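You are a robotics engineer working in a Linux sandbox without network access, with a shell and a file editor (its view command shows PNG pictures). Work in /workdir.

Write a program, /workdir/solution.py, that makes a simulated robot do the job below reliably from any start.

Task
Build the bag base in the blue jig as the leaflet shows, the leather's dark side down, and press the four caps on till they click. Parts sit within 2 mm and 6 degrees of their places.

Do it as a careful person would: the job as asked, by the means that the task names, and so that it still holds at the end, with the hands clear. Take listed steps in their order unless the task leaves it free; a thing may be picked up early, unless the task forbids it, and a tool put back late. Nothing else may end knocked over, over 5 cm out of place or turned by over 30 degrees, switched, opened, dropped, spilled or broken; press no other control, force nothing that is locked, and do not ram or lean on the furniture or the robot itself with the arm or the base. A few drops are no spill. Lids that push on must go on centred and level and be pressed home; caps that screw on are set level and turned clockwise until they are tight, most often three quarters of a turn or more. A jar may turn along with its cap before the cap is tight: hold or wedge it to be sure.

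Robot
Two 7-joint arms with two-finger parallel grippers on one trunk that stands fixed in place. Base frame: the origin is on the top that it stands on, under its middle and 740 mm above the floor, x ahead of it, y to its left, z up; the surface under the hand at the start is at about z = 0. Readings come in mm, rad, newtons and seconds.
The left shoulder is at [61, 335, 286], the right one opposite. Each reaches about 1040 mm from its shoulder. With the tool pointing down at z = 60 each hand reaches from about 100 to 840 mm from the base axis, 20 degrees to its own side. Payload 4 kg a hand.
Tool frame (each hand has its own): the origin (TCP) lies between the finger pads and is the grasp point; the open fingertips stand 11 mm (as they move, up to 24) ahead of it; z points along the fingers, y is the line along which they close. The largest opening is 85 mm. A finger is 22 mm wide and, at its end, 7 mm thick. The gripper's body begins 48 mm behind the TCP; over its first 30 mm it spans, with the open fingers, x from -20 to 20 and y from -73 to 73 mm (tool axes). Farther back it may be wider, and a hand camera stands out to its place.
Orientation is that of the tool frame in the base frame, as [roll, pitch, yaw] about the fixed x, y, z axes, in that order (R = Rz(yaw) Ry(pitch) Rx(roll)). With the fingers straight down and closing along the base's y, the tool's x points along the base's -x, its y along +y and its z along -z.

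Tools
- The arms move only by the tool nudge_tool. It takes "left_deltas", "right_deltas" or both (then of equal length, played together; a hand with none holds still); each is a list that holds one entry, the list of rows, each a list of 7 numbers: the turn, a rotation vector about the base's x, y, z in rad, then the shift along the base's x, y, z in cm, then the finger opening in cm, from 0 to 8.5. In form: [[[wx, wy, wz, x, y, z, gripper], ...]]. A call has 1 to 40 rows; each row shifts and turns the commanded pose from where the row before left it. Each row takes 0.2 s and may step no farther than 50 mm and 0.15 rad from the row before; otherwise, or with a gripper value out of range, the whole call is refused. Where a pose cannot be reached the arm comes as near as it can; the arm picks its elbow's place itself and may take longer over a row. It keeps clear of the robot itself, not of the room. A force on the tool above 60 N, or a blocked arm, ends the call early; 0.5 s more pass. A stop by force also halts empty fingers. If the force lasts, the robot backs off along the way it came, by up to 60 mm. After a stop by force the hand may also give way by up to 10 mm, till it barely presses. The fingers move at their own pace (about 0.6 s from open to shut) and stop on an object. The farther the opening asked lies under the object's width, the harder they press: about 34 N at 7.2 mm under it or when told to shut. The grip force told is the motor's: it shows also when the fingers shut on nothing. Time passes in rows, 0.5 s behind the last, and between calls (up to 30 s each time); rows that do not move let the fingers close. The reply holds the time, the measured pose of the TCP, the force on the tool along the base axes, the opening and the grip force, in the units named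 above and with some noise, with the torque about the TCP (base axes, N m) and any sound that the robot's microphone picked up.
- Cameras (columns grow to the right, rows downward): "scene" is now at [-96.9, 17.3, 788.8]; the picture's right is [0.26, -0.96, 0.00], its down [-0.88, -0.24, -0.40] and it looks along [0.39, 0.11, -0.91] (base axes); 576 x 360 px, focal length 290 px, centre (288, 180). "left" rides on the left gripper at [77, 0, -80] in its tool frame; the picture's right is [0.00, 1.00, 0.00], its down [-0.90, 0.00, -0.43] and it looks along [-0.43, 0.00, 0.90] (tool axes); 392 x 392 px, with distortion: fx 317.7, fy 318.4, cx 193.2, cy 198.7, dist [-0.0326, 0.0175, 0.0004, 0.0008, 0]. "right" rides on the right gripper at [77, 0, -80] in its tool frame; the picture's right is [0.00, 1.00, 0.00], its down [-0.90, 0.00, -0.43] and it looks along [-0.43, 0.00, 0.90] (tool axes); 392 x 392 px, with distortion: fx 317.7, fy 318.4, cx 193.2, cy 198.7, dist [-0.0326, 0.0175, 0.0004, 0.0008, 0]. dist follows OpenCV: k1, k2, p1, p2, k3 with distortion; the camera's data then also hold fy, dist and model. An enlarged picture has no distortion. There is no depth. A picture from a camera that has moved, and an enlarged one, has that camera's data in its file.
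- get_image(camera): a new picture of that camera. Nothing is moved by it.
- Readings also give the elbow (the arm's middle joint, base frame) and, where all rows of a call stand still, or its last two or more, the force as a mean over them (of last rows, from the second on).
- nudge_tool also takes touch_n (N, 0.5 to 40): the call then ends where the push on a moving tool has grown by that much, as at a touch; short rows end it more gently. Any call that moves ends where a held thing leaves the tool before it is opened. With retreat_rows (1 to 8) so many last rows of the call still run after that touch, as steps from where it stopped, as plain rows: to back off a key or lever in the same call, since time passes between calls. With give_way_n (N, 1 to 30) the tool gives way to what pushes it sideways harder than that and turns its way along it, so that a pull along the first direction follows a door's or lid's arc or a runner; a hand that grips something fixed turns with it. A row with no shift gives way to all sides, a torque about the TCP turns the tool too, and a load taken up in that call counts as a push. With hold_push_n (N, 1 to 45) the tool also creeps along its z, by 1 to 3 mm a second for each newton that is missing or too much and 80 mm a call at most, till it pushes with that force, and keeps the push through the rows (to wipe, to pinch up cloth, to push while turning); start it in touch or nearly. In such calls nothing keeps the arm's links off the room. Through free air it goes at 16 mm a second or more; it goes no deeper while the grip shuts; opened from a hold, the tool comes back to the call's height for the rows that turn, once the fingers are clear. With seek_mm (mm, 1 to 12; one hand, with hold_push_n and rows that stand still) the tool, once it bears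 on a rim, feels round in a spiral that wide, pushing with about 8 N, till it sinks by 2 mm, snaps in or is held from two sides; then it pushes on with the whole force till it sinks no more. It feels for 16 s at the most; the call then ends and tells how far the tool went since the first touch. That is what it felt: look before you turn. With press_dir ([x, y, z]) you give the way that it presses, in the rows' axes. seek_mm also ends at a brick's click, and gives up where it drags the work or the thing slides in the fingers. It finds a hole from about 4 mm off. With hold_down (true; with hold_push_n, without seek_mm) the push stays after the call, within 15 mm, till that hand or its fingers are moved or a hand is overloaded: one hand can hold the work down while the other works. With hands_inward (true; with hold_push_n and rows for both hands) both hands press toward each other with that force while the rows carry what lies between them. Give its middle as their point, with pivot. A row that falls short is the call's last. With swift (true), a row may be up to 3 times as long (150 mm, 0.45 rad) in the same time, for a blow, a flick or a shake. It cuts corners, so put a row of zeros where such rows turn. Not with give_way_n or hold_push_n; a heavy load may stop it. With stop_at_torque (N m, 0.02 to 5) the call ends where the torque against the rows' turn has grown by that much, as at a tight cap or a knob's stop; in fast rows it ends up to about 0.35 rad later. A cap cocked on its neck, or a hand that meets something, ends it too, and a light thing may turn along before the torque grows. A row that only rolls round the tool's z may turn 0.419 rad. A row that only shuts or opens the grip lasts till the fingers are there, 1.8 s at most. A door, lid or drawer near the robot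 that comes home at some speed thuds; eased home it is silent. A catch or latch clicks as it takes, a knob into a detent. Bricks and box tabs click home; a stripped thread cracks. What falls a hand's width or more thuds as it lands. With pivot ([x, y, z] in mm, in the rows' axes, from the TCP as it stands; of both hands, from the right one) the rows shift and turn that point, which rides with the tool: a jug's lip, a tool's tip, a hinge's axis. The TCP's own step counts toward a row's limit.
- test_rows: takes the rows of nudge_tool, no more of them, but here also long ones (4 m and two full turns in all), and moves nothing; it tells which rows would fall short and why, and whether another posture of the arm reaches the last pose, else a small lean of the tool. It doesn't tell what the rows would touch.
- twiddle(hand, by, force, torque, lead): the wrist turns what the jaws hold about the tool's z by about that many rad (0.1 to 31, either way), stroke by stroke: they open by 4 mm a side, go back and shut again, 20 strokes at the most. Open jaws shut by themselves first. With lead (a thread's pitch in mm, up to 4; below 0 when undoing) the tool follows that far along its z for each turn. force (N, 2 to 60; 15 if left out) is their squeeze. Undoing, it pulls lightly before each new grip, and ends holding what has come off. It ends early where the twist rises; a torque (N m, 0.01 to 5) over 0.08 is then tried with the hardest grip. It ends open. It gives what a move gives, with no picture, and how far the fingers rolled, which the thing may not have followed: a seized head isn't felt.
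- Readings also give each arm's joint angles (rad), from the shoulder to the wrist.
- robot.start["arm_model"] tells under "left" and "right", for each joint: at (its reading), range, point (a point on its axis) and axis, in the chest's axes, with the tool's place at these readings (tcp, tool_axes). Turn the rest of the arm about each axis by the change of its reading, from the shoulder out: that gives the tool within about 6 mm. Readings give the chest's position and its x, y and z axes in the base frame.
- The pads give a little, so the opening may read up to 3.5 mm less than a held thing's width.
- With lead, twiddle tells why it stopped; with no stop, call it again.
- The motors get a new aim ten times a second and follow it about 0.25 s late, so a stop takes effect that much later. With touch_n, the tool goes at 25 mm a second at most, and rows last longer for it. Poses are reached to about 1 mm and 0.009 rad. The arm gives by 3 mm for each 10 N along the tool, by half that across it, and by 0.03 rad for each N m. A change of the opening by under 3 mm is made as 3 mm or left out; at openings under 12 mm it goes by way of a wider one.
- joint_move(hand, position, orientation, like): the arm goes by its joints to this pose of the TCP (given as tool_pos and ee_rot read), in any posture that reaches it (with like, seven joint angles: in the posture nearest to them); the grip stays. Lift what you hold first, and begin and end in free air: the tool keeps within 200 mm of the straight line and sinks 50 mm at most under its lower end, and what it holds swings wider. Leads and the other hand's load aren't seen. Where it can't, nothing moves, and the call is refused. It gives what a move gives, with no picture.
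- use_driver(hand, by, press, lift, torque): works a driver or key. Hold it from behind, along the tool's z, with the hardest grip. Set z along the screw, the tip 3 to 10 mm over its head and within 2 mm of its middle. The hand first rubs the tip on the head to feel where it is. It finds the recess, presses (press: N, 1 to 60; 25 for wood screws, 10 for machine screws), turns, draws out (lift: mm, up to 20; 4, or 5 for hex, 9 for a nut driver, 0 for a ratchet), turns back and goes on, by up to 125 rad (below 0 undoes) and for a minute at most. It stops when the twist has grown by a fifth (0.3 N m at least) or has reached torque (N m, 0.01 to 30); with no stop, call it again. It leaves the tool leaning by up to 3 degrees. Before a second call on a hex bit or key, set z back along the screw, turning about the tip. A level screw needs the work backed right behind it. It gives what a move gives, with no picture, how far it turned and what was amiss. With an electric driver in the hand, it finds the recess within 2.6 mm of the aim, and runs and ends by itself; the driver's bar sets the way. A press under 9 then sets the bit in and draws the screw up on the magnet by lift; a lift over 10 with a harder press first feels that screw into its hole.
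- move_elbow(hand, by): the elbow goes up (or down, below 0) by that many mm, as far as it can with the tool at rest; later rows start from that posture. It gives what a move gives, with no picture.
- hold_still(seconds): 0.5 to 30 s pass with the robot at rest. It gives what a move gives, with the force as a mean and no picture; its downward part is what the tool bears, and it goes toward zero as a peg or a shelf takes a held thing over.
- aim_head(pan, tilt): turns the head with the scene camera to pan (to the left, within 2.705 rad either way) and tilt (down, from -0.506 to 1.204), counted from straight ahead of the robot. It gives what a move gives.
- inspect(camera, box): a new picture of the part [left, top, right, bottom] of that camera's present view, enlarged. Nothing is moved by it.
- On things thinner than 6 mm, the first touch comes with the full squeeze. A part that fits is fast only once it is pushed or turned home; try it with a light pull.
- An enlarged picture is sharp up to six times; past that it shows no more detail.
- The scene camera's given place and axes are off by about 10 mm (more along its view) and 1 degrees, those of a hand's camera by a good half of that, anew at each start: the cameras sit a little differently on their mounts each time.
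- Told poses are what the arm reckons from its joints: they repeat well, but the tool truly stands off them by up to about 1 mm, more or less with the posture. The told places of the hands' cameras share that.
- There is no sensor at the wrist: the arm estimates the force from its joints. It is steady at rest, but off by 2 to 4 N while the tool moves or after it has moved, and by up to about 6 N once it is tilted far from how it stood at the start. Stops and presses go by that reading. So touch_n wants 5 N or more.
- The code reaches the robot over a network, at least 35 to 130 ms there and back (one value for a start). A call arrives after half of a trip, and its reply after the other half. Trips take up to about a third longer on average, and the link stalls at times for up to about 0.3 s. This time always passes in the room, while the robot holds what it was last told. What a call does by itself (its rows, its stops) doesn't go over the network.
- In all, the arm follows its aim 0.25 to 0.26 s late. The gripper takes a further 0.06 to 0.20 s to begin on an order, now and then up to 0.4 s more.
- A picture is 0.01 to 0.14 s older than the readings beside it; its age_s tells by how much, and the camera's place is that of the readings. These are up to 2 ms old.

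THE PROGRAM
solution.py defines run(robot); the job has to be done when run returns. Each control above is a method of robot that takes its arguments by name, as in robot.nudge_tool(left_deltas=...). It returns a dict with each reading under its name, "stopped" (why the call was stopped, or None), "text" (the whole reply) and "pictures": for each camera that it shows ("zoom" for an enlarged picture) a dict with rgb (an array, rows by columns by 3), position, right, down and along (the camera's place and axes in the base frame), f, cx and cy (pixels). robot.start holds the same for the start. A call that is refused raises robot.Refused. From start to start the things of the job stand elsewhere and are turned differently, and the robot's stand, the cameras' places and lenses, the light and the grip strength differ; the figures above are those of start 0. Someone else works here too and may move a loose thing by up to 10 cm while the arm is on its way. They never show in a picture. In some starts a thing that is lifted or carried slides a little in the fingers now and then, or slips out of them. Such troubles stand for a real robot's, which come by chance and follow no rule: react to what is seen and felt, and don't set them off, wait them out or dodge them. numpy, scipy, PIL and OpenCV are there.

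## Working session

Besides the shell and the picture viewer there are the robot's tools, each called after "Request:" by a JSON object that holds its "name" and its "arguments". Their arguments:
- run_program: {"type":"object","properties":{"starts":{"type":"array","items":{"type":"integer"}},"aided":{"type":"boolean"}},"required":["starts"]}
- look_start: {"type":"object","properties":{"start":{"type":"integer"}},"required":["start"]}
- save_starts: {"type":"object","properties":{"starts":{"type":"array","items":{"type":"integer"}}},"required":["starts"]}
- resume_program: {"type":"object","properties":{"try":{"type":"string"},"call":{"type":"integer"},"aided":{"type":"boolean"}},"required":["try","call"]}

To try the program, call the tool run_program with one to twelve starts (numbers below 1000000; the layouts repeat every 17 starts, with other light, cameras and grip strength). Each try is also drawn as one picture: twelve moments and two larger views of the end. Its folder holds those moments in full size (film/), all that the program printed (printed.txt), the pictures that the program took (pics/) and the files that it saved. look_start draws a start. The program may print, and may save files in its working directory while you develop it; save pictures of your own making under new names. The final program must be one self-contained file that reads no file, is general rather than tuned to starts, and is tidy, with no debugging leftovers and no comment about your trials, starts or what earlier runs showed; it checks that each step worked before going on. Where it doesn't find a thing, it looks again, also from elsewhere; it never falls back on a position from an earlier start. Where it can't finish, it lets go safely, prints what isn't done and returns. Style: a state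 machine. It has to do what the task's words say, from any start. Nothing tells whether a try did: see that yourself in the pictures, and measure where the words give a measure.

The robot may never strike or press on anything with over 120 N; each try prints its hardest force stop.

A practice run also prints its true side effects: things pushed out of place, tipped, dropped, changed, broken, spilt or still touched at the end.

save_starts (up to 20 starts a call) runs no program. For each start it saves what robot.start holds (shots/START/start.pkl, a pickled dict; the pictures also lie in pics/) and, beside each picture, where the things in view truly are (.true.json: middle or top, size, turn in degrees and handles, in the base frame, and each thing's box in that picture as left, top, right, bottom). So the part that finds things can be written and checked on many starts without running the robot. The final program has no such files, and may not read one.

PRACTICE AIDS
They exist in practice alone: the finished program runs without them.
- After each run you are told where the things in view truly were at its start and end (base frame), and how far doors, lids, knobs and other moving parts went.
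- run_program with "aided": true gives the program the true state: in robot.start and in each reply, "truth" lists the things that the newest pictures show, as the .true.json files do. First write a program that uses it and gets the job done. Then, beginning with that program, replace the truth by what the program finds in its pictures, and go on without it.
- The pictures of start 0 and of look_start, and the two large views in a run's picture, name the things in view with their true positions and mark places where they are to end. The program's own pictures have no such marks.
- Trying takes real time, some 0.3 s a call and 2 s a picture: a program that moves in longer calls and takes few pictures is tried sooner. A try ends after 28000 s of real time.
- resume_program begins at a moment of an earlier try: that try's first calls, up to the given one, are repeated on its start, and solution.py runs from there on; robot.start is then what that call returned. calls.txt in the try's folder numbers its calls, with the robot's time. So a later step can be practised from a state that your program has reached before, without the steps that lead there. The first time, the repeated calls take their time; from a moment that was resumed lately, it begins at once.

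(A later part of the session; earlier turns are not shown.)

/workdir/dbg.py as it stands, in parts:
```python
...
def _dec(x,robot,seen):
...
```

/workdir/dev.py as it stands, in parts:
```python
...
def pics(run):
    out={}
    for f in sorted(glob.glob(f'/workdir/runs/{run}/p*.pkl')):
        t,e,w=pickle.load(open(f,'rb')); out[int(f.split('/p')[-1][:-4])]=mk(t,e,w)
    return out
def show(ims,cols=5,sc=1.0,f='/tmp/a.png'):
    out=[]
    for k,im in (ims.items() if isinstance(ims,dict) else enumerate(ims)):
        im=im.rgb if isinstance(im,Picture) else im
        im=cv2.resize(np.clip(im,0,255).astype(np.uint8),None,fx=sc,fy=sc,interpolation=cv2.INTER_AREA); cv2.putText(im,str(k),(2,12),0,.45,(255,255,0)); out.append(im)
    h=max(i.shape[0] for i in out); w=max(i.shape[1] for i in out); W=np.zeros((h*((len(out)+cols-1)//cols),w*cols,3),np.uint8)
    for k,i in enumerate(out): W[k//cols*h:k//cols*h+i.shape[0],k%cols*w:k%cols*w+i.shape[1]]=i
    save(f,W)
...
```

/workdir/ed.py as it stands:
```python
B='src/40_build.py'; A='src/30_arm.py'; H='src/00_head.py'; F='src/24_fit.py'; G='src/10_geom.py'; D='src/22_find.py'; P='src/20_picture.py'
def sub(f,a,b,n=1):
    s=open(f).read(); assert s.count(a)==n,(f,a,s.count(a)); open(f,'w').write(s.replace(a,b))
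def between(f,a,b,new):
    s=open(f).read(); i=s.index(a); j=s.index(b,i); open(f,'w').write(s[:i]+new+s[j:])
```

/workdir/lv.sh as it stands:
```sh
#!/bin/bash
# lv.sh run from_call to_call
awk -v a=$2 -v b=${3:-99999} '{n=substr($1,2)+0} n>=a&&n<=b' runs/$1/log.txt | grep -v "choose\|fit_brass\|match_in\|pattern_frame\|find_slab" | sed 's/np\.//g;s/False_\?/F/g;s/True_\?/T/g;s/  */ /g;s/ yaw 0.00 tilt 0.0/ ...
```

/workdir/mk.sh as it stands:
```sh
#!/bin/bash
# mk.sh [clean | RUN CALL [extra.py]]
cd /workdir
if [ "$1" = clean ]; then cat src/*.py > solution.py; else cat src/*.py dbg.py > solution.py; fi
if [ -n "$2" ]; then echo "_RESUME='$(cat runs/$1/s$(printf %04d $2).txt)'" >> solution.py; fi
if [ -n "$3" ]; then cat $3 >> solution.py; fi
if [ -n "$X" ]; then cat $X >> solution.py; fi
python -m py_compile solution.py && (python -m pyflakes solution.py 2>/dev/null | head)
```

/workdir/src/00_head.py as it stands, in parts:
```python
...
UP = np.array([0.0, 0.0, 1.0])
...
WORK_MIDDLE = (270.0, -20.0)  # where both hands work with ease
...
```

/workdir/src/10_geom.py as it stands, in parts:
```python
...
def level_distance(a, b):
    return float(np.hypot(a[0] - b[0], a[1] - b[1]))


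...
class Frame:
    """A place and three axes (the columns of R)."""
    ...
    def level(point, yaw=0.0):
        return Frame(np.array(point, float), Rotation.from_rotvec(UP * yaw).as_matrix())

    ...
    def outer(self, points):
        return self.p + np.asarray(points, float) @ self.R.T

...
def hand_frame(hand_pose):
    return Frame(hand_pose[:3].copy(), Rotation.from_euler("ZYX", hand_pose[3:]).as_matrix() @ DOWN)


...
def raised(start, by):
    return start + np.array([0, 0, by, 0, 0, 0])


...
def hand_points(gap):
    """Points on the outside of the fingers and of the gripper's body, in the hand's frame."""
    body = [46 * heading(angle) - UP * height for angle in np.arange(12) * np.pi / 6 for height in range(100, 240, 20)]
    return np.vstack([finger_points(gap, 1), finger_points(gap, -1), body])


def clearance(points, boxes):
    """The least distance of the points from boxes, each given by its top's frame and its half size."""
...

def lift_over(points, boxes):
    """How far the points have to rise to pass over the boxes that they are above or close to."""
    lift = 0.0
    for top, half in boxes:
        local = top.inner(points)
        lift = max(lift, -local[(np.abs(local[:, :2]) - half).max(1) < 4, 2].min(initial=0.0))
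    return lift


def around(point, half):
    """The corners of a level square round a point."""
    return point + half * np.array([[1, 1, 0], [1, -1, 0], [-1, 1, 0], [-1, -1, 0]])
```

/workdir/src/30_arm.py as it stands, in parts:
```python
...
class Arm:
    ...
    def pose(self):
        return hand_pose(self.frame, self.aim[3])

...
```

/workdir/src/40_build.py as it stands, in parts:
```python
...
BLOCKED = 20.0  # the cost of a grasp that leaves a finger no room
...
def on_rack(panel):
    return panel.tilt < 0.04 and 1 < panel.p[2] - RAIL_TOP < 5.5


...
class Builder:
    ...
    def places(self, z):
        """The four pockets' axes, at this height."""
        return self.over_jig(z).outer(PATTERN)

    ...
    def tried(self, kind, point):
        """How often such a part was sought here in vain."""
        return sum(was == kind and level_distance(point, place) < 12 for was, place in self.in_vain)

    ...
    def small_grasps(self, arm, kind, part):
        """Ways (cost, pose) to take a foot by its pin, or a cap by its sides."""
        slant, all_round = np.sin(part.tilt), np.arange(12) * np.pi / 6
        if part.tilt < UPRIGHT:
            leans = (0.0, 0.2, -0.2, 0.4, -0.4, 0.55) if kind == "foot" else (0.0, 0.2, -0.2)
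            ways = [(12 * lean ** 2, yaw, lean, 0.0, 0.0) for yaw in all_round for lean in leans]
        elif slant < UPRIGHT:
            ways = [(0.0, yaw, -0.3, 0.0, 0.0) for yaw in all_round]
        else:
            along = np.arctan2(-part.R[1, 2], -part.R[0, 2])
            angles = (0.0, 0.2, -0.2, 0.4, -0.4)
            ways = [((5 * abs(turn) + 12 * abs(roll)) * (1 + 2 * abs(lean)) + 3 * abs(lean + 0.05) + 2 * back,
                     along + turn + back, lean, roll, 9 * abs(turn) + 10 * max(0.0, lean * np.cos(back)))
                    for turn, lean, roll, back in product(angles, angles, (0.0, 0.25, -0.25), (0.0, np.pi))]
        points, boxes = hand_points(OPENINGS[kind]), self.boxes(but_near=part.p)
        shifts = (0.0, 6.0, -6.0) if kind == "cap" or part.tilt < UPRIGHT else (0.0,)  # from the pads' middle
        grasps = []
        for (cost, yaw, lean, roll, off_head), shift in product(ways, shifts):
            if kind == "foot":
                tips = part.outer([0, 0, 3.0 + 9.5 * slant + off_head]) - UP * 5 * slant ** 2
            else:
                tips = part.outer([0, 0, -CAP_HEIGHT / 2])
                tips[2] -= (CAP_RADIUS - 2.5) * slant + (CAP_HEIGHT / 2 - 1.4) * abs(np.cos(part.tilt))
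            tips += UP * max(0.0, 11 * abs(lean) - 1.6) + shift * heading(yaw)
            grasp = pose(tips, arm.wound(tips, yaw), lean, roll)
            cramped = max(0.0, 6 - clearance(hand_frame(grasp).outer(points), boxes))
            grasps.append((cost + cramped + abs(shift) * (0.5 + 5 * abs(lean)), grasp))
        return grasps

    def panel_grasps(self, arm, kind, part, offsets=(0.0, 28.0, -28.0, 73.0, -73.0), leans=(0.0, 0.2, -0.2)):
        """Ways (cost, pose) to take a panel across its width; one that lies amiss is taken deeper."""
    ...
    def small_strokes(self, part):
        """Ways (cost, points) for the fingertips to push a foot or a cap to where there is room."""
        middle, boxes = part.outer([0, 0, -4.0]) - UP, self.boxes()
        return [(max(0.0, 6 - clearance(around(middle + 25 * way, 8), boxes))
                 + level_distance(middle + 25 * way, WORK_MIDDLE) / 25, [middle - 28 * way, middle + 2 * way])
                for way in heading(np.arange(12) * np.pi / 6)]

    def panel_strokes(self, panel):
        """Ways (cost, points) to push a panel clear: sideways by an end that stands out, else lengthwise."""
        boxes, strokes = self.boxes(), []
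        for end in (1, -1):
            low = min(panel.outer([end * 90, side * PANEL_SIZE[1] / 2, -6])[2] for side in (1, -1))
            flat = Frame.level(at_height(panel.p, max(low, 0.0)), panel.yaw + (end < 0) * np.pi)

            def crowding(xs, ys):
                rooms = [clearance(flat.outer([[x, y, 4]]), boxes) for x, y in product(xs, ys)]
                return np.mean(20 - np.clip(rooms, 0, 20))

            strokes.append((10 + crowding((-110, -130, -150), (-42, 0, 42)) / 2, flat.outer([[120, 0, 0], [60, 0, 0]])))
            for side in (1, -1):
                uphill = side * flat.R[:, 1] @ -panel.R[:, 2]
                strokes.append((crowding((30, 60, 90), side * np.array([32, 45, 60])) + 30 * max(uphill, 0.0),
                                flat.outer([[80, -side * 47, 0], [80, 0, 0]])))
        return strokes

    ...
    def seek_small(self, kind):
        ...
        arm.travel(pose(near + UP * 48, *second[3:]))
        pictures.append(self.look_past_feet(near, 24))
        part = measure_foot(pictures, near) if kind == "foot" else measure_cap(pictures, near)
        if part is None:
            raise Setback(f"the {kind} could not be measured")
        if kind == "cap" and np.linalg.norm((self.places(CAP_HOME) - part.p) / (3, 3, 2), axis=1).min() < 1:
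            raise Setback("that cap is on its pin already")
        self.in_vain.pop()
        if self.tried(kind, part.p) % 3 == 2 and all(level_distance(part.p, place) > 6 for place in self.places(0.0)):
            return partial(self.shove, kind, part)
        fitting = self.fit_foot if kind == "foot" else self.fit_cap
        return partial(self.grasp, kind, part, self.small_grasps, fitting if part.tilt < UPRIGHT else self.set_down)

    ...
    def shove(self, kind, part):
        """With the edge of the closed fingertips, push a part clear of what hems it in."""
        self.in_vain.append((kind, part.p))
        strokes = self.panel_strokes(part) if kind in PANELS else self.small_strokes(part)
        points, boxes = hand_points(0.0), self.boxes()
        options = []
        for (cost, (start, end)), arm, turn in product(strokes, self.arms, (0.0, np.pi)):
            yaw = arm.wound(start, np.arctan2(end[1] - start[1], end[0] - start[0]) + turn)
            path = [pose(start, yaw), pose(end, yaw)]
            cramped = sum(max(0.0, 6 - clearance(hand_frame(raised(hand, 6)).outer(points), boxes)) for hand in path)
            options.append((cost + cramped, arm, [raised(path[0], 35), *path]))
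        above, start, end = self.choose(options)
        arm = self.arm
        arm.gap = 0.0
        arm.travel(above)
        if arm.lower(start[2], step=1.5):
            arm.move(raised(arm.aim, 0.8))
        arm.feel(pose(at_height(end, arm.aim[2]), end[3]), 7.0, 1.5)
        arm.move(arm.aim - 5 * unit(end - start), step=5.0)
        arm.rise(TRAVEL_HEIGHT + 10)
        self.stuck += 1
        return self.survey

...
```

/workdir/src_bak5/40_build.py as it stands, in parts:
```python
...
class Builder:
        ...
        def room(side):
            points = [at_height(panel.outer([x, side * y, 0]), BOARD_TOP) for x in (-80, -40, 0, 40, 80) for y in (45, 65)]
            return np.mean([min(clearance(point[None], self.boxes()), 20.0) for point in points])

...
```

Request:
{"name": "run_program", "arguments": {"starts": [81,82,83,84,85,86,87,88,89,90], "aided": true}}

```text
start 81: the program ran to its end; ended at 1290 s after 1082 calls; force stops 0; side effects: none; picture: runs/046_start81/film.png
truly, at the start (base frame, mm): brown leather panel middle [348.0, 323.0, 23.0], turned -90.0 degrees; grey stiffener panel middle [172.0, 323.0, 23.0], turned -90.0 degrees; red lining panel middle [260.0, 323.0, 23.0], turned -90.0 degrees; brass bag foot middle [394.0, -232.0, 12.0], turned -123.0 degrees; thread spool middle [635.0, -307.0, 32.0], turned -90.0 degrees; thread spool middle [650.0, -387.0, 32.0], turned -90.0 degrees; thread spool middle [640.0, -467.0, 32.0], turned -90.0 degrees; bag base leaflet middle [521.0, 367.0, 133.0], turned -93.0 degrees; bag base board middle [260.0, 53.0, 11.0], turned -90.0 degrees; blue base jig middle [220.0, 53.0, 19.0], turned -90.0 degrees
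truly, at the end (base frame, mm): brown leather panel middle [221.0, 53.0, 34.0], turned -90.0 degrees; grey stiffener panel middle [220.0, 53.0, 37.0], turned -90.0 degrees; red lining panel middle [220.0, 53.0, 40.0], turned -90.0 degrees; silver rivet cap middle [205.0, 128.0, 48.0], turned -89.0 degrees; silver rivet cap middle [236.0, -22.0, 47.0], turned -90.0 degrees; silver rivet cap middle [206.0, -22.0, 47.0], turned -67.0 degrees; silver rivet cap middle [235.0, 128.0, 47.0], turned -66.0 degrees; bag base leaflet middle [521.0, 367.0, 133.0], turned -93.0 degrees
Setback: forced drop
Setback: forced drop
Setback: forced drop
Setback: forced drop
Setback: the right arm was stopped: stopped in row 5 (right hand): the held thing left the tool; the commanded pose is now the measured one
Setback: forced drop
Setback: forced drop
Setback: the cap is not in the hand as it was taken
Setback: the cap is not in the hand as it was taken
Setback: the cap is not in the hand as it was taken
Setback: forced drop
The bag base is built, and its four caps are pressed home.

start 82: the program ran to its end; ended at 1469 s after 1213 calls; force stops 0; side effects: none; picture: runs/046_start82/film.png
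truly, at the start (base frame, mm): brown leather panel middle [348.0, 323.0, 23.0], turned -90.0 degrees; grey stiffener panel middle [172.0, 323.0, 23.0], turned -90.0 degrees; red lining panel middle [260.0, 323.0, 23.0], turned -90.0 degrees; brass bag foot middle [361.0, -300.0, 21.0], turned -39.0 degrees; bag base leaflet middle [528.0, 330.0, 133.0], turned -85.0 degrees; thread spool middle [635.0, -307.0, 32.0], turned -90.0 degrees; bag base board middle [260.0, 53.0, 11.0], turned -90.0 degrees; blue base jig middle [220.0, 53.0, 19.0], turned -90.0 degrees; thread spool middle [650.0, -387.0, 32.0], turned -90.0 degrees; thread spool middle [640.0, -467.0, 32.0], turned -90.0 degrees
truly, at the end (base frame, mm): brown leather panel middle [221.0, 54.0, 34.0], turned -90.0 degrees; grey stiffener panel middle [220.0, 54.0, 37.0], turned -90.0 degrees; red lining panel middle [221.0, 54.0, 40.0], turned -90.0 degrees; silver rivet cap middle [236.0, -21.0, 48.0], turned -97.0 degrees; silver rivet cap middle [205.0, 129.0, 47.0], turned -90.0 degrees; silver rivet cap middle [236.0, 128.0, 47.0], turned -23.0 degrees; silver rivet cap middle [205.0, -21.0, 48.0], turned 68.0 degrees; bag base leaflet middle [566.0, 348.0, 133.0], turned -76.0 degrees
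Setback: forced drop
Setback: forced drop
Setback: the fingers met something beside the foot
Setback: forced drop
Setback: forced drop
Setback: forced drop
Setback: forced drop
Setback: the fingers met something beside the cap
Setback: forced drop
Setback: the fingers met something beside the cap
Setback: the cap is not where it was seen
The bag base is built, and its four caps are pressed home.

start 83: the program ran to its end; ended at 1737 s after 1360 calls; force stops 0; side effects: none; picture: runs/046_start83/film.png
truly, at the start (base frame, mm): brown leather panel middle [348.0, 323.0, 23.0], turned -90.0 degrees; grey stiffener panel middle [172.0, 323.0, 23.0], turned -90.0 degrees; red lining panel middle [260.0, 323.0, 23.0], turned -90.0 degrees; brass bag foot middle [330.0, -183.0, 21.0], turned -108.0 degrees; thread spool middle [635.0, -307.0, 32.0], turned -90.0 degrees; bag base leaflet middle [534.0, 357.0, 133.0], turned -90.0 degrees; bag base board middle [260.0, 53.0, 11.0], turned -90.0 degrees; thread spool middle [650.0, -387.0, 32.0], turned -90.0 degrees; blue base jig middle [220.0, 53.0, 19.0], turned -90.0 degrees; thread spool middle [640.0, -467.0, 32.0], turned -90.0 degrees
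truly, at the end (base frame, mm): brown leather panel middle [220.0, 52.0, 34.0], turned -90.0 degrees; grey stiffener panel middle [220.0, 52.0, 37.0], turned -90.0 degrees; red lining panel middle [220.0, 52.0, 40.0], turned -90.0 degrees; silver rivet cap middle [235.0, 128.0, 47.0], turned -90.0 degrees; silver rivet cap middle [235.0, -22.0, 47.0], turned -131.0 degrees; silver rivet cap middle [205.0, 128.0, 47.0], turned 117.0 degrees; silver rivet cap middle [206.0, -23.0, 47.0], turned -63.0 degrees; bag base leaflet middle [534.0, 357.0, 133.0], turned -90.0 degrees
Setback: forced drop
Setback: forced drop
Setback: the left arm was stopped: stopped in row 4 (left hand): the held thing left the tool; the commanded pose is now the measured one
Setback: forced drop
Setback: forced drop
Setback: forced drop
Setback: the right arm was stopped: stopped in row 7 (right hand): the held thing left the tool; the commanded pose is now the measured one
Setback: forced drop
Setback: the right arm was stopped: stopped in row 5 (right hand): the held thing left the tool; the commanded pose is now the measured one
Setback: the fingers met something beside the cap
Setback: the fingers met something beside the cap
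Setback: forced drop
The bag base is built, and its four caps are pressed home.

start 84: the program ran to its end; ended at 1205 s after 1002 calls; force stops 0; side effects: none; picture: runs/046_start84/film.png
truly, at the start (base frame, mm): brown leather panel middle [348.0, 323.0, 23.0], turned -90.0 degrees; grey stiffener panel middle [172.0, 323.0, 23.0], turned -90.0 degrees; red lining panel middle [260.0, 323.0, 23.0], turned -90.0 degrees; bag base leaflet middle [553.0, 348.0, 133.0], turned -91.0 degrees; thread spool middle [635.0, -307.0, 32.0], turned -90.0 degrees; thread spool middle [650.0, -387.0, 32.0], turned -90.0 degrees; thread spool middle [640.0, -467.0, 32.0], turned -90.0 degrees; bag base board middle [260.0, 53.0, 11.0], turned -90.0 degrees
truly, at the end (base frame, mm): brown leather panel middle [220.0, 54.0, 34.0], turned -90.0 degrees; grey stiffener panel middle [220.0, 54.0, 37.0], turned -90.0 degrees; red lining panel middle [219.0, 54.0, 40.0], turned -90.0 degrees; silver rivet cap middle [205.0, -22.0, 47.0], turned -90.0 degrees; silver rivet cap middle [235.0, -21.0, 47.0], turned -89.0 degrees; silver rivet cap middle [205.0, 128.0, 47.0], turned -66.0 degrees; silver rivet cap middle [234.0, 129.0, 48.0], turned -66.0 degrees; bag base leaflet middle [553.0, 348.0, 133.0], turned -91.0 degrees
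Setback: forced drop
Setback: forced drop
Setback: the fingers met something beside the foot
The foot did not go in.
Setback: forced drop
Setback: forced drop
Setback: forced drop
Setback: forced drop
Setback: forced drop
The bag base is built, and its four caps are pressed home.

start 85: the program ran to its end; ended at 1924 s after 1486 calls; force stops 0; side effects: none; picture: runs/046_start85/film.png
truly, at the start (base frame, mm): brown leather panel middle [348.0, 323.0, 23.0], turned -90.0 degrees; grey stiffener panel middle [172.0, 323.0, 23.0], turned -90.0 degrees; red lining panel middle [260.0, 323.0, 23.0], turned -90.0 degrees; bag base leaflet middle [524.0, 367.0, 133.0], turned -83.0 degrees; thread spool middle [635.0, -307.0, 32.0], turned -90.0 degrees; thread spool middle [650.0, -387.0, 32.0], turned -90.0 degrees; thread spool middle [640.0, -467.0, 32.0], turned -90.0 degrees; bag base board middle [260.0, 53.0, 11.0], turned -90.0 degrees; blue base jig middle [220.0, 53.0, 19.0], turned -90.0 degrees
truly, at the end (base frame, mm): brown leather panel middle [220.0, 53.0, 34.0], turned -90.0 degrees; grey stiffener panel middle [221.0, 53.0, 37.0], turned -90.0 degrees; red lining panel middle [221.0, 53.0, 40.0], turned -90.0 degrees; brass bag foot middle [235.0, -22.0, 35.0], turned 42.0 degrees; silver rivet cap middle [206.0, -22.0, 47.0], turned -62.0 degrees; bag base leaflet middle [528.0, 369.0, 133.0], turned -84.0 degrees
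Setback: forced drop
Setback: the foot is not where it was seen
Setback: forced drop
Setback: forced drop
Setback: forced drop
Setback: forced drop
Setback: forced drop
Setback: the fingers met something beside the cap
Setback: the fingers met something beside the cap
Setback: the cap is not where it was seen
Setback: the cap could not be measured
Setback: the fingers met something beside the cap
Setback: the fingers met something beside the cap
Setback: the cap could not be measured
Setback: the cap is not where it was seen
Setback: the cap is not where it was seen
Not done: 0 feet, 0 panels and 1 caps are still to be fitted.

start 86: the program ran to its end; ended at 1190 s after 1018 calls; force stops 0; side effects: none; picture: runs/046_start86/film.png
truly, at the start (base frame, mm): brown leather panel middle [348.0, 223.0, 23.0], turned -90.0 degrees; grey stiffener panel middle [172.0, 223.0, 23.0], turned -90.0 degrees; red lining panel middle [260.0, 223.0, 23.0], turned -90.0 degrees; brass bag foot middle [408.0, -203.0, 7.0], turned -91.0 degrees; bag base leaflet middle [526.0, 239.0, 133.0], turned -93.0 degrees; thread spool middle [635.0, -407.0, 32.0], turned -90.0 degrees; bag base board middle [260.0, -47.0, 11.0], turned -90.0 degrees; blue base jig middle [220.0, -47.0, 19.0], turned -90.0 degrees; thread spool middle [650.0, -487.0, 32.0], turned -90.0 degrees; thread spool middle [640.0, -567.0, 32.0], turned -90.0 degrees
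truly, at the end (base frame, mm): brown leather panel middle [220.0, -46.0, 34.0], turned -90.0 degrees; grey stiffener panel middle [219.0, -46.0, 37.0], turned -90.0 degrees; red lining panel middle [220.0, -46.0, 40.0], turned -90.0 degrees; silver rivet cap middle [235.0, 28.0, 47.0], turned -91.0 degrees; silver rivet cap middle [205.0, 28.0, 47.0], turned -90.0 degrees; silver rivet cap middle [205.0, -122.0, 47.0], turned -156.0 degrees; silver rivet cap middle [235.0, -122.0, 47.0], turned -179.0 degrees; bag base leaflet middle [526.0, 239.0, 133.0], turned -93.0 degrees
Setback: forced drop
Setback: forced drop
Setback: the left arm fell short
Setback: the foot could not be measured
Setback: forced drop
Setback: forced drop
Setback: forced drop
Setback: forced drop
Setback: forced drop
The bag base is built, and its four caps are pressed home.

start 87: the program ran to its end; ended at 1314 s after 1101 calls; force stops 0; side effects: none; picture: runs/046_start87/film.png
truly, at the start (base frame, mm): brown leather panel middle [348.0, 273.0, 23.0], turned -90.0 degrees; grey stiffener panel middle [172.0, 273.0, 23.0], turned -90.0 degrees; red lining panel middle [260.0, 273.0, 23.0], turned -90.0 degrees; brass bag foot middle [373.0, -256.0, 21.0], turned -48.0 degrees; thread spool middle [635.0, -357.0, 32.0], turned -90.0 degrees; thread spool middle [650.0, -437.0, 32.0], turned -90.0 degrees; bag base board middle [260.0, 3.0, 11.0], turned -90.0 degrees; blue base jig middle [220.0, 3.0, 19.0], turned -90.0 degrees; bag base leaflet middle [572.0, 265.0, 133.0], turned -91.0 degrees; thread spool middle [640.0, -517.0, 32.0], turned -90.0 degrees
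truly, at the end (base frame, mm): brown leather panel middle [219.0, 3.0, 34.0], turned -90.0 degrees; grey stiffener panel middle [220.0, 4.0, 37.0], turned -90.0 degrees; red lining panel middle [219.0, 4.0, 40.0], turned -90.0 degrees; silver rivet cap middle [235.0, -72.0, 47.0], turned -132.0 degrees; silver rivet cap middle [205.0, 78.0, 47.0], turned -65.0 degrees; silver rivet cap middle [235.0, 78.0, 47.0], turned -64.0 degrees; silver rivet cap middle [204.0, -72.0, 47.0], turned -28.0 degrees; bag base leaflet middle [572.0, 265.0, 133.0], turned -91.0 degrees
Setback: the left arm was stopped: stopped in row 5 (left hand): the held thing left the tool; the commanded pose is now the measured one
Setback: forced drop
Setback: the left arm was stopped: stopped in row 4 (left hand): the held thing left the tool; the commanded pose is now the measured one
Setback: forced drop
Setback: forced drop
Setback: forced drop
Setback: forced drop
Setback: the right arm was stopped: stopped in row 4 (right hand): the held thing left the tool; the commanded pose is now the measured one
Setback: forced drop
Setback: forced drop
The bag base is built, and its four caps are pressed home.

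start 88: the program ran to its end; ended at 1600 s after 1353 calls; force stops 0; side effects: none; picture: runs/046_start88/film.png
truly, at the start (base frame, mm): brown leather panel middle [348.0, 323.0, 23.0], turned -90.0 degrees; grey stiffener panel middle [172.0, 323.0, 23.0], turned -90.0 degrees; red lining panel middle [260.0, 323.0, 23.0], turned -90.0 degrees; brass bag foot middle [410.0, -148.0, 7.0], turned 84.0 degrees; bag base leaflet middle [552.0, 331.0, 133.0], turned -94.0 degrees; bag base board middle [260.0, 53.0, 11.0], turned -90.0 degrees; blue base jig middle [220.0, 53.0, 19.0], turned -90.0 degrees; thread spool middle [635.0, -307.0, 32.0], turned -90.0 degrees; thread spool middle [650.0, -387.0, 32.0], turned -90.0 degrees
truly, at the end (base frame, mm): brown leather panel middle [221.0, 52.0, 34.0], turned -90.0 degrees; grey stiffener panel middle [221.0, 52.0, 37.0], turned -90.0 degrees; red lining panel middle [221.0, 52.0, 40.0], turned -90.0 degrees; silver rivet cap middle [205.0, 128.0, 47.0], turned -68.0 degrees; silver rivet cap middle [206.0, -22.0, 47.0], turned 99.0 degrees; silver rivet cap middle [236.0, 128.0, 47.0], turned 140.0 degrees; silver rivet cap middle [236.0, -22.0, 47.0], turned -75.0 degrees; bag base leaflet middle [552.0, 331.0, 133.0], turned -94.0 degrees
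Setback: forced drop
Setback: the fingers missed the foot
Setback: forced drop
Setback: forced drop
Setback: the left arm was stopped: stopped in row 1 (left hand): the held thing left the tool; the commanded pose is now the measured one
Setback: forced drop
Setback: the left arm was stopped: stopped in row 4 (left hand): the held thing left the tool; the commanded pose is now the measured one
Setback: forced drop
Setback: forced drop
Setback: forced drop
Setback: the right arm was stopped: stopped in row 6 (right hand): the held thing left the tool; the commanded pose is now the measured one
Setback: the fingers met something beside the cap
Setback: the fingers met something beside the cap
Setback: the right arm was stopped: stopped in row 2 (right hand): the held thing left the tool; the commanded pose is now the measured one
The bag base is built, and its four caps are pressed home.

start 89: the program ran to its end; ended at 1448 s after 1173 calls; force stops 0; side effects: none; picture: runs/046_start89/film.png
truly, at the start (base frame, mm): brown leather panel middle [348.0, 323.0, 23.0], turned -90.0 degrees; grey stiffener panel middle [172.0, 323.0, 23.0], turned -90.0 degrees; red lining panel middle [260.0, 323.0, 23.0], turned -90.0 degrees; thread spool middle [635.0, -307.0, 32.0], turned -90.0 degrees; bag base leaflet middle [501.0, 340.0, 133.0], turned -90.0 degrees; thread spool middle [650.0, -387.0, 32.0], turned -90.0 degrees; thread spool middle [640.0, -467.0, 32.0], turned -90.0 degrees; bag base board middle [260.0, 53.0, 11.0], turned -90.0 degrees; blue base jig middle [220.0, 53.0, 19.0], turned -90.0 degrees
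truly, at the end (base frame, mm): brown leather panel middle [221.0, 54.0, 34.0], turned -90.0 degrees; grey stiffener panel middle [221.0, 54.0, 37.0], turned -90.0 degrees; red lining panel middle [221.0, 54.0, 40.0], turned -90.0 degrees; silver rivet cap middle [236.0, 129.0, 47.0], turned -89.0 degrees; silver rivet cap middle [206.0, 129.0, 47.0], turned -90.0 degrees; silver rivet cap middle [206.0, -21.0, 47.0], turned 22.0 degrees; silver rivet cap middle [236.0, -21.0, 47.0], turned -67.0 degrees; bag base leaflet middle [501.0, 340.0, 133.0], turned -90.0 degrees
Setback: forced drop
Setback: forced drop
Setback: the foot could not be measured
The foot did not go in.
Setback: forced drop
Setback: forced drop
Setback: the stiffener is not where it was seen
Setback: forced drop
Setback: forced drop
Setback: forced drop
The bag base is built, and its four caps are pressed home.

start 90: the program ran to its end; ended at 1735 s after 1521 calls; force stops 0; side effects: none; picture: runs/046_start90/film.png
truly, at the start (base frame, mm): brown leather panel middle [348.0, 223.0, 23.0], turned -90.0 degrees; grey stiffener panel middle [172.0, 223.0, 23.0], turned -90.0 degrees; red lining panel middle [260.0, 223.0, 23.0], turned -90.0 degrees; silver rivet cap middle [290.0, -237.0, 19.0], turned -90.0 degrees; silver rivet cap middle [290.0, -287.0, 19.0], turned -90.0 degrees; silver rivet cap middle [290.0, -337.0, 19.0], turned -90.0 degrees; silver rivet cap middle [290.0, -387.0, 19.0], turned -90.0 degrees; bag base leaflet middle [530.0, 247.0, 133.0], turned -94.0 degrees; bag base board middle [260.0, -47.0, 11.0], turned -90.0 degrees; thread spool middle [635.0, -407.0, 32.0], turned -90.0 degrees; blue base jig middle [220.0, -47.0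, 19.0], turned -90.0 degrees; thread spool middle [650.0, -487.0, 32.0], turned -90.0 degrees; thread spool middle [640.0, -567.0, 32.0], turned -90.0 degrees
truly, at the end (base frame, mm): brown leather panel middle [220.0, -47.0, 34.0], turned -91.0 degrees; grey stiffener panel middle [220.0, -48.0, 37.0], turned -91.0 degrees; red lining panel middle [220.0, -48.0, 40.0], turned -91.0 degrees; silver rivet cap middle [236.0, 27.0, 47.0], turned -66.0 degrees; silver rivet cap middle [206.0, 27.0, 47.0], turned -64.0 degrees; silver rivet cap middle [205.0, -122.0, 47.0], turned 122.0 degrees; silver rivet cap middle [235.0, -123.0, 47.0], turned 13.0 degrees; bag base leaflet middle [530.0, 247.0, 133.0], turned -94.0 degrees
Setback: the foot could not be measured
Setback: forced drop
Setback: forced drop
Setback: forced drop
Setback: forced drop
Setback: forced drop
Setback: forced drop
Setback: forced drop
Setback: the fingers met something beside the cap
Setback: the fingers missed the cap
Setback: no way to reach it
The bag base is built, and its four caps are pressed home.
```

```bash
cd /workdir; n=$(grep '!!' runs/046_start85/log.txt | grep forced | tail -1 | sed 's/\[\([0-9]*\)\].*/\1/'); W=230 ./lv.sh 046_start85 $((n-2)) | grep -v "== recover\|== inspect\|grip\|locate\|settle\|== seek " | head -110
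```

```text
[752] DROP 14 48 [ 285.91 -124.6 70. -0. -0. -0. ]
[754] !! Setback forced drop
[756] == survey right 923.8 4 3 0 
[764] truth cap(234,-75,17 y-36 t108)
[772] {'leather': [], 'stiffener': [[230.0, 80.0]], 'lining': [], 'foot': [], 'cap': [[289.0, -142.0], [289.0, -245.0], [289.0, -296.0], [234.0, -76.0], [268.0, -344.0], [512.0, 251.0]]} 155
[779] fit xyzvw -> (F([220.92 53.46 42.38] yaw 89.77 tilt 0.1), 0.87)
[779] == seek_small right 949.4 4 3 0 
[787] measure_cap -> F([ 289.9 -136.97 23.03])
[787] == grasp right 957.7 4 3 0 
[793] feel [ 290.7 -137.56 17.15] F [ 290.62 -137.19 17. -0. -0.01 -0. ] [-0.3, -0.5, 2.7] 24.4
[795] == fit_cap right 968.0 4 3 0 F([ 0.69 0. -6.03] yaw 180.00 tilt 179.7)
[804] truth cap(205,128,61 y-90 t0)
[804] best_supported -> (F([204.7 128.33 65.07] yaw -0.09 tilt 0.1), 0.84)
[809] feel [206.82 127.97 37.42] T [206.1 128.59 45.3 -0. -0. -0. ] [-1.3, -0.3, 2.7] 14.8
[809] insert [205.38 128.32 47. ] 3.03 [ 0.69 -0. -6.27] part [205.39 128.59 51.57]
[810] HEARD heard: snap ["right joints allow a turn about the tool's z of", 'heard', 'stopped in row 17 (right hand)']
[810] feel [206.82 127.97 25.3 ] T [206.4 128.49 42.4 -0. -0. -0. ] [-1.2, 0.6, 2.6] 14.8
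[817] truth leather(221,53,34 y-91 t0) cap(206,128,47 y-90 t0)
[817] == seek_small right 994.3 4 3 1 
[826] measure_cap -> F([ 290.16 -236.86 22.78])
[826] == grasp right 1004.5 4 3 1 
[831] feel [ 291.74 -237.59 17.78] F [ 290.75 -236.58 16.8 -0.52 0. -0. ] [-1.1, 0.0, 0.9] 23.7
[833] == fit_cap right 1013.4 4 3 1 F([ 0.21 -0. -6.08] yaw 180.00 tilt 179.9)
[842] truth cap(233,129,60 y-60 t0)
[842] best_supported -> (F([233.63 129.47 63.46] yaw -0.03 tilt 0.1), 0.91)
[850] feel [237.34 127.32 38.84] T [235.95 128.64 44.5 0.01 0. 0. ] [0.1, 0.9, 2.4] 14.8
[850] insert [235.36 128.31 47. ] 3.74 [ 0.22 0. -6.36] part [235.75 128.63 50.86]
[851] HEARD heard: snap ["right joints allow a turn about the tool's z of", 'heard', 'stopped in row 17 (right hand)']
[851] feel [237.34 127.32 24.5 ] T [236. 128.24 42.2 0.01 0. 0. ] [-0.6, 0.1, 2.0] 14.8
[858] truth leather(220,53,34 y-91 t0) stiffener(220,53,37 y-90 t0) lining(220,53,40 y-90 t0) foot(205,-22,35 y-139 t0) cap(205,128,47 y-90 t0) cap(235,128,47 y-63 t0)
[858] == seek_small right 1043.3 4 3 2 
[868] measure_cap -> F([ 289.86 -286.78 22.73])
[868] == grasp right 1053.8 4 3 2 
[874] feel [ 291.52 -287.57 16.21] F [ 289.78 -286.99 16.5 -0.52 -0. -0. ] [-1.6, 0.5, 2.4] 23.7
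[876] == fit_cap right 1064.3 4 3 2 F([-0.13 0. -6.33] yaw 180.00 tilt 179.7)
[886] truth cap(203,-21,62 y-60 t0)
[886] best_supported -> (F([202.98 -21.17 65.56] yaw -0.02 tilt 0.1), 0.86)
[892] feel [207.29 -22.34 36.31] T [205.52 -21.41 44.5 0. -0. 0. ] [-1.2, -0.6, 0.7] 14.8
[892] insert [205.1 -21.73 47. ] 3.04 [-0.13 0. -7.06] part [205.62 -21.44 51.56]
[893] HEARD heard: snap ["right joints allow a turn about the tool's z of", 'heard', 'stopped in row 13 (right hand)']
[893] feel [207.29 -22.34 24.5 ] T [205.47 -21.61 42. 0. -0. 0. ] [-1.3, 0.2, 1.3] 14.8
[900] truth leather(220,53,34 y-90 t0) cap(206,-22,47 y-62 t0)
[900] == seek_small right 1092.3 4 3 3 
[908] measure_cap -> F([235.96 -72.3 15.45] yaw -119.84 tilt 108.1)
[908] == grasp right 1101.9 4 3 3 
[917] feel [234.57 -80.83 10.68] T [232.42 -80.48 23.1 -1.84 0. -0. ] [-0.3, -0.5, 3.1] 24.1
[917] !! Setback the fingers met something beside the cap
[920] == survey right 1123.0 4 3 3 
[936] {'leather': [], 'stiffener': [[230.0, 80.0]], 'lining': [], 'foot': [], 'cap': [[234.0, -75.0], [512.0, 251.0], [380.0, -341.0], [271.0, -344.0], [131.0, 125.0], [144.0, 387.0]]} 177
[943] == seek_small right 1149.9 4 3 3 
[951] measure_cap -> F([235.85 -72.17 15.83] yaw -119.83 tilt 108.0)
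[951] == grasp right 1160.0 4 3 3 
[956] feel [233.01 -81.18 11.79] T [231.9 -80.48 23.1 -1.84 0. 0. ] [-1.0, 0.2, 1.1] 23.7
[956] !! Setback the fingers met something beside the cap
[959] == survey right 1179.6 4 3 3 
[975] {'leather': [], 'stiffener': [[230.0, 80.0]], 'lining': [], 'foot': [], 'cap': [[234.0, -76.0], [512.0, 251.0], [267.0, -344.0], [380.0, -341.0], [143.0, 386.0], [354.0, -344.0]]} 177
[982] == seek_small right 1204.4 4 3 3 
[991] measure_cap -> F([236.17 -71.97 16.38] yaw -123.61 tilt 108.0)
[991] == shove right 1216.4 4 3 3 
[994] feel [258.04 -60.94 16.61] T [256.45 -60.89 28. -2.62 0. 0. ] [-3.2, 0.9, 2.0] 0.0
[996] feel [232.06 -75.94 28.8 ] F [230.85 -77.09 28.5 -2.62 0. 0. ] [-0.1, 0.8, 1.9] 0.0
[998] == survey right 1237.7 4 3 3 
[1014] {'leather': [], 'stiffener': [[230.0, 80.0]], 'lining': [], 'foot': [], 'cap': [[269.0, -344.0], [512.0, 251.0], [235.0, -75.0], [374.0, -344.0], [293.0, -344.0], [131.0, 124.0]]} 177
[1021] == sweep right 1264.0 4 3 3 
[1094] == seek_small right 1363.2 4 3 3 
[1109] !! Setback the cap is not where it was seen
[1111] == survey left 1387.1 4 3 3 
[1129] {'leather': [], 'stiffener': [[230.0, 80.0]], 'lining': [], 'foot': [], 'cap': [[380.0, -341.0], [234.0, -76.0], [515.0, 254.0], [267.0, -344.0], [131.0, 124.0]]} 177
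[1134] == seek_small left 1410.2 4 3 3 
[1150] measure_cap -> None
[1150] !! Setback the cap could not be measured
[1153] == survey right 1447.6 4 3 3 
[1170] {'leather': [], 'stiffener': [[230.0, 80.0]], 'lining': [], 'foot': [], 'cap': [[235.0, -75.0], [515.0, 254.0], [271.0, -344.0], [224.0, -344.0], [355.0, -344.0], [131.0, 126.0]]} 177
[1177] == seek_small right 1471.3 4 3 3 
[1194] measure_cap -> F([237.49 -72.32 16.18] yaw -135.08 tilt 108.4)
[1194] == grasp left 1500.3 4 3 3 
[1200] feel [233.27 -80.99 11.98] T [233.99 -80.6 23.2 4.44 0. -0. ] [-0.6, -0.4, 1.1] 23.7
[1200] !! Setback the fingers met something beside the cap
[1203] == survey left 1524.5 4 3 3 
[1220] {'leather': [], 'stiffener': [[230.0, 80.0]], 'lining': [], 'foot': [], 'cap': [[267.0, -344.0], [515.0, 254.0], [380.0, -341.0], [234.0, -76.0]]} 177
[1225] == seek_small left 1554.0 4 3 3 
[1240] measure_cap -> F([235.86 -72.09 15.81] yaw -135.15 tilt 108.0)
[1240] == grasp right 1576.7 4 3 3 
[1246] feel [232.97 -80.69 11.58] T [232.35 -80.74 23.1 -1.84 -0. -0. ] [-1.2, 0.2, 3.7] 23.7
[1246] !! Setback the fingers met something beside the cap
[1249] == survey right 1596.1 4 3 3 
[1265] {'leather': [], 'stiffener': [[230.0, 80.0]], 'lining': [], 'foot': [], 'cap': [[267.0, -344.0], [515.0, 254.0], [166.0, -344.0], [248.0, -344.0], [131.0, 125.0], [373.0, -345.0]]} 177
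[1272] == sweep right 1619.0 4 3 3 
[1344] == seek_small right 1718.2 4 3 3 
[1363] measure_cap -> None
[1363] !! Setback the cap could not be measured
[1366] == survey left 1759.4 4 3 3 
[1385] {'leather': [], 'stiffener': [[230.0, 80.0]], 'lining': [], 'foot': [], 'cap': [[268.0, -344.0], [515.0, 254.0], [131.0, 125.0], [143.0, 385.0], [380.0, -341.0], [30.0, 408.0]]} 177
[1390] == seek_small left 1788.0 4 3 3 
[1399] measure_cap -> F([233.62 -64.13 30.69] yaw -89.90 tilt 72.7)
[1399] == shove left 1804.9 4 3 3 
[1410] feel [205.63 -60.31 28.51] F [205.8 -60.51 28.2 -3.14 0. 0. ] [0.1, -1.3, 3.4] 0.0
[1411] feel [235.63 -60.31 28.51] T [209.3 -61.14 28.2 -3.14 0. 0. ] [-2.9, 0.0, -0.4] 0.0
[1413] == survey right 1842.9 4 3 3 
[1429] {'leather': [], 'stiffener': [[230.0, 80.0]], 'lining': [], 'foot': [], 'cap': [[267.0, -344.0], [515.0, 254.0], [290.0, -344.0], [380.0, -341.0], [234.0, -76.0]]} 177
[1436] == seek_small right 1866.9 4 3 3 
[1444] !! Setback the cap is not where it was seen
[1446] == survey right 1881.4 4 3 3 
[1463] {'leather': [], 'stiffener': [[230.0, 80.0]], 'lining': [], 'foot': [], 'cap': [[515.0, 254.0], [291.0, -344.0], [131.0, 125.0], [269.0, -344.0], [380.0, -341.0], [234.0, -76.0]]} 177
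[1470] == press right 1905.7 4 3 3 
[1474] == seek_small right 1909.2 4 3 3 
[1479] !! Setback the cap is not where it was seen
[1479] == give_up right 1913.8 4 3 3 
```

```bash
cd /workdir && cat > off.py <<'E'
import os,types,pickle,zlib,base64
os.chdir('/tmp')
import glob
exec(''.join(open(f).read() for f in sorted(glob.glob('/workdir/src/*.py')))+open('/workdir/dbg.py').read())
os.chdir('/workdir')
class R: Refused=Exception; start=None
def state(run,call):
    n,name,x=pickle.loads(zlib.decompress(base64.b64decode(open(f'runs/{run}/s{call:04d}.txt').read())))
    b,a=_dec(x,R,{}); return name,b,a
E
python - <<'E'
from off import *
from off import _dec
name,b,a=state('046_start85',908)
kind,part=a[:2]; print(name,part.p,part.R[:,2],b.jig.p,b.jig.yaw)
pts,boxes=hand_points(24),b.boxes(but_near=part.p)
g=sorted(b.small_grasps(b.arms[1],kind,part),key=lambda o:o[0])
for c,p in g[:14]: print(round(c,1),p,round(clearance(hand_frame(p).outer(pts),boxes),1))
print('best room')
for c,p in sorted(g,key=lambda o:-clearance(hand_frame(o[1]).outer(pts),boxes))[:6]: print(round(c,1),p,round(clearance(hand_frame(p).outer(pts),boxes),1))
import dev
P=dev.pics('046_start85'); dev.show({k:P[k] for k in P if 900<k<=908 or 1385<k<=1399})
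E
```

```text
grasp [235.96 -72.3   15.45] [ 0.6   0.74 -0.31] [218.92  53.46  28.  ] 1.572
13.1 [232.06 -80.89  11.14  -1.85   0.     0.  ] -2.0
14.6 [233.7  -75.12  13.94  -2.25   0.4    0.  ] -7.2
14.8 [233.7  -75.12  13.94  -2.05   0.4    0.  ] -5.6
14.8 [230.95 -80.45  11.14  -2.05   0.     0.  ] -4.7
15.3 [233.7  -75.12  11.14  -1.85   0.     0.  ] -7.2
15.4 [232.06 -80.89  11.14  -1.85   0.    -0.25] -1.3
16.3 [233.7  -75.12  11.74  -1.85  -0.2    0.  ] -7.0
16.3 [233.7  -75.12  13.94  -2.25   0.4   -0.25] -3.5
16.4 [229.94 -79.8   11.14  -2.25   0.     0.  ] -7.2
16.5 [232.06 -80.89  11.14  -1.85   0.     0.25] -2.3
16.5 [233.7  -75.12  11.74  -1.85   0.2    0.  ] -7.0
16.6 [233.7  -75.12  13.94  -1.85   0.4    0.  ] -5.6
16.7 [233.7  -75.12  11.74  -2.25   0.2    0.  ] -9.9
16.9 [233.7  -75.12  13.94  -2.45   0.4    0.  ] -7.8
best room
35.9 [232.06 -80.89  13.94  -4.99  -0.4    0.25] 1.4
29.9 [232.06 -80.89  13.94  -1.85   0.4   -0.25] 1.4
28.8 [232.06 -80.89  11.74  -4.99  -0.2    0.25] -0.1
22.9 [232.06 -80.89  11.74  -1.85   0.2   -0.25] -0.1
26.5 [232.06 -80.89  13.94  -1.85   0.4    0.  ] -0.5
32.5 [232.06 -80.89  13.94  -4.99  -0.4    0.  ] -0.5
```

View /tmp/a.png

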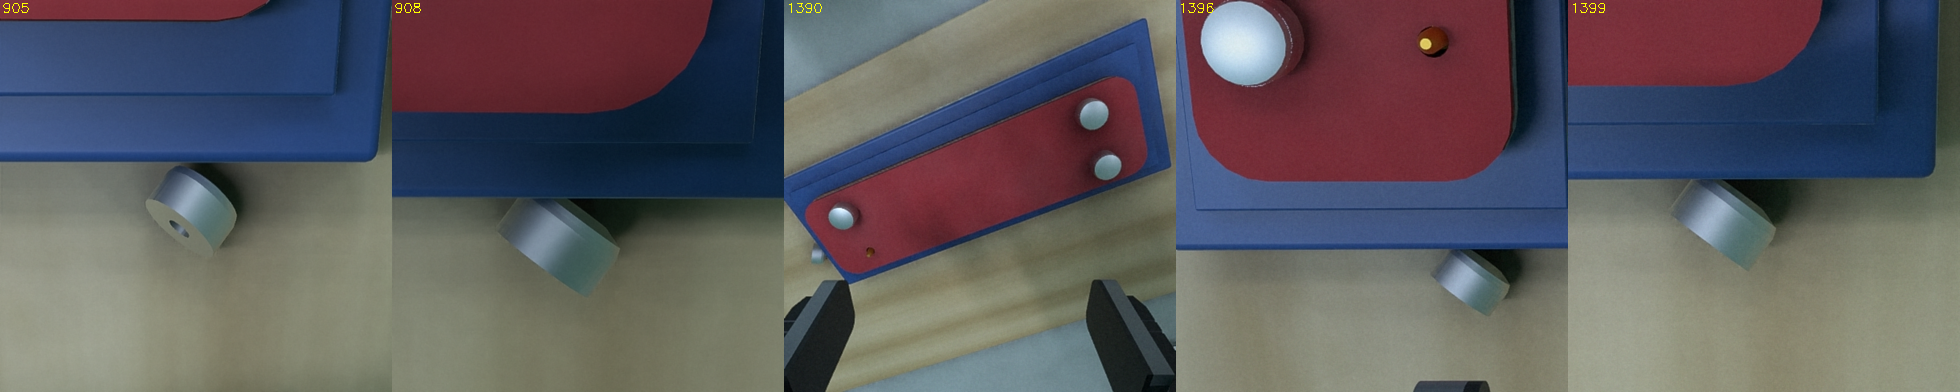

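```bash
cd /workdir && cat > e16.py <<'E'
from ed import *
sub(G,'''def lift_over(''','''def cramping(room):
    """The cost of having no more room than this."""
    return max(0.0, 6 - room) + 4 * max(0.0, -room)


def lift_over(''')
sub(B,'''            cramped = max(0.0, 6 - clearance(hand_frame(grasp).outer(points), boxes))
''','''            cramped = cramping(clearance(hand_frame(grasp).outer(points), boxes))
''')
between(B,'''        middle, boxes = part.outer([0, 0, -4.0]) - UP''','''    def panel_strokes''','''        middle, boxes, strokes = part.outer([0, 0, -4.0]) - UP, self.boxes(but_near=part.p), []
        for turn, length, aside in product(np.arange(12) * np.pi / 6, (20.0, 45.0, 70.0), (0.0, 5.0, -5.0)):
            line = Frame.level(middle, self.jig.yaw + turn)
            way = line.outer(np.linspace([8.0, 0, 0], [length, 0, 0], 5))
            cost = cramping(clearance(way, boxes) - 2) + cramping(clearance(around(way[-1], 12), boxes)) / 2
            strokes.append((cost + (level_distance(way[-1], WORK_MIDDLE) + length + 5 * abs(aside)) / 25,
                            line.outer([[-28, aside, 0], [length - 18, aside, 0]])))
        return strokes

''')
sub(B,'''        points, boxes = hand_points(0.0), self.boxes()
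''','''        points, boxes = hand_points(0.0), self.boxes(but_near=part.p)
''')
sub(B,'''            cramped = sum(max(0.0, 6 - clearance(hand_frame(raised(hand, 6)).outer(points), boxes)) for hand in path)
''','''            cramped = sum(cramping(clearance(hand_frame(raised(hand, 6)).outer(points), boxes)) for hand in path)
''')
sub(B,'''        if self.tried(kind, part.p) % 3 == 2 and all(level_distance(part.p, place) > 6 for place in self.places(0.0)):
            return''','''        tries, hemmed_in = self.tried(kind, part.p), self.hemmed_in(kind, part, self.small_grasps)
        if (tries % 3 == 2 or (hemmed_in and not tries)) and level_distances(part.p, self.places(0.0)).min() > 6:
            return''')
E
grep -n "level_distance(.*for \|for .*level_distance" src/*.py | cut -c1-190
```

```text
src/40_build.py:118:        return [box for box in boxes if but_near is None or level_distance(box[0].p, but_near) > 14]
src/40_build.py:122:        return sum(was == kind and level_distance(point, place) < 12 for was, place in self.in_vain)
src/40_build.py:128:            if all(level_distance(point, other.p) > 12 for other in frames):
src/40_build.py:145:                and all(level_distance(point, post) > POST_RADIUS for post in posts)])
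src/40_build.py:267:            crowded = sum(max(0.0, 75 - level_distance(place.p, panel.p)) for panel in self.loose_panels())
src/40_build.py:505:                 and all(level_distance(point, place) > 11 for place in fitted)]
src/40_build.py:547:        if self.tried(kind, part.p) % 3 == 2 and all(level_distance(part.p, place) > 6 for place in self.places(0.0)):
```

```bash
cd /workdir && python - <<'E'
s=open('e16.py').read()
a=s.index("sub(B,'''        points, boxes = hand_points(0.0), self.boxes()"); b=s.index("sub(B,'''            cramped = sum(")
s=s[:a]+s[b:]
a=s.index("sub(B,'''        if self.tried(kind, part.p) % 3")
s=s[:a]+'''sub(B,"""        if self.tried(kind, part.p) % 3 == 2 and all(level_distance(part.p, place) > 6 for place in self.places(0.0)):
""","""        stubborn = self.tried(kind, part.p) % 3 == (0 if self.hemmed_in(kind, part, self.small_grasps) else 2)
        if stubborn and all(level_distance(part.p, place) > 6 for place in self.places(0.0)):
""")
sub(B,"""        hemmed_in = min(cost for cost, _ in self.panel_grasps(self.arm, kind, part)) > BLOCKED
        if hemmed_in or abs(part.R[2, 1]) > 0.2 or (self.tried(kind, part.p) % 2 and not on_rack(part)):
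""","""        stubborn = self.tried(kind, part.p) % 2 and not on_rack(part)
        if stubborn or abs(part.R[2, 1]) > 0.2 or self.hemmed_in(kind, part, self.panel_grasps):
""")
sub(B,"""    def small_strokes(""",'''+"'''"+'''    def hemmed_in(self, kind, part, ways):
        """Whether none of these ways to take the part leaves the fingers room."""
        return min(cost for cost, _ in ways(self.arm, kind, part)) > BLOCKED

    def small_strokes('''+"'''"+''')
'''
open('e16.py','w').write(s)
E
python e16.py && python - <<'E'
from off import *
import time
name,b,a=state('046_start85',908)
kind,part=a[:2]
print(b.hemmed_in(kind,part,b.small_grasps))
t=time.time()
strokes=b.small_strokes(part); points, boxes = hand_points(0.0), b.boxes()
o=[]
for cost,(s,e) in strokes:
    yaw=np.arctan2(e[1]-s[1],e[0]-s[0])
    o.append((cost+sum(cramping(clearance(hand_frame(raised(pose(q,yaw),6)).outer(points),boxes)) for q in (s,e)),cost,s,e))
for x in sorted(o,key=lambda x:x[0])[:8]: print(x)
print(time.time()-t)
E
```

```text
True
(np.float64(6.520868309885682), 6.383959997198328, array([205.59, -80.3 ,  15.7 ]), array([285.59, -80.21,  15.7 ]))
(np.float64(7.046594965615153), np.float64(6.772778340240446), array([205.59, -80.3 ,  15.7 ]), array([260.59, -80.24,  15.7 ]))
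(np.float64(9.640845316337927), 5.383959997198328, array([205.58, -75.3 ,  15.7 ]), array([285.58, -75.21,  15.7 ]))
(np.float64(14.28654897851963), np.float64(5.772778340240446), array([205.58, -75.3 ,  15.7 ]), array([260.58, -75.24,  15.7 ]))
(np.float64(15.55742048617818), np.float64(15.283603860803474), array([205.59, -80.3 ,  15.7 ]), array([235.59, -80.27,  15.7 ]))
(np.float64(15.683467352970876), np.float64(15.40965072759617), array([261.59, -80.23,  15.7 ]), array([181.59, -80.33,  15.7 ]))
(np.float64(16.411939993821203), np.float64(16.138123368446497), array([261.59, -80.23,  15.7 ]), array([231.59, -80.27,  15.7 ]))
(np.float64(18.1173155470403), np.float64(17.843498921665592), array([261.59, -80.23,  15.7 ]), array([206.59, -80.3 ,  15.7 ]))
0.1050412654876709
```

```bash
cd /workdir && ls runs/046_start85/s09*.txt | head -3; ./mk.sh 046_start85 900; tail -c 300 solution.py | head -c 100; grep -n "^900\b\|^ *900\b" runs/046_start85/calls.txt | cut -c1-150; tail -12 dbg.py
```

```text
runs/046_start85/s0900.txt
runs/046_start85/s0908.txt
runs/046_start85/s0917.txt
LFTHWXlWsrebbN/sRhhy975msPNB3T9+7zF/xo5Tnl5myuN9w2+/bC2jPvPulty6469OnTdzxw9Rml8qwgXegpZXPFk06s9jaz+j900:900 1092.5 s inspect
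    b.survey,keep=(lambda: (b.__dict__.pop('survey'),state())[1]),None
    b.run()
def _first(b,state): return state
def run(robot):
    robot=_Robot(robot)
    if not _RESUME: return _run(robot)
    _N[0],name,x=_pk.loads(_z.decompress(_b.b64decode(_RESUME)))
    b,a=_dec(x,robot,{})
    for arm in b.arms: arm.rest()
    b.stuck=0
    _go(b,_first(b,partial(getattr(b,name),*a)))
```

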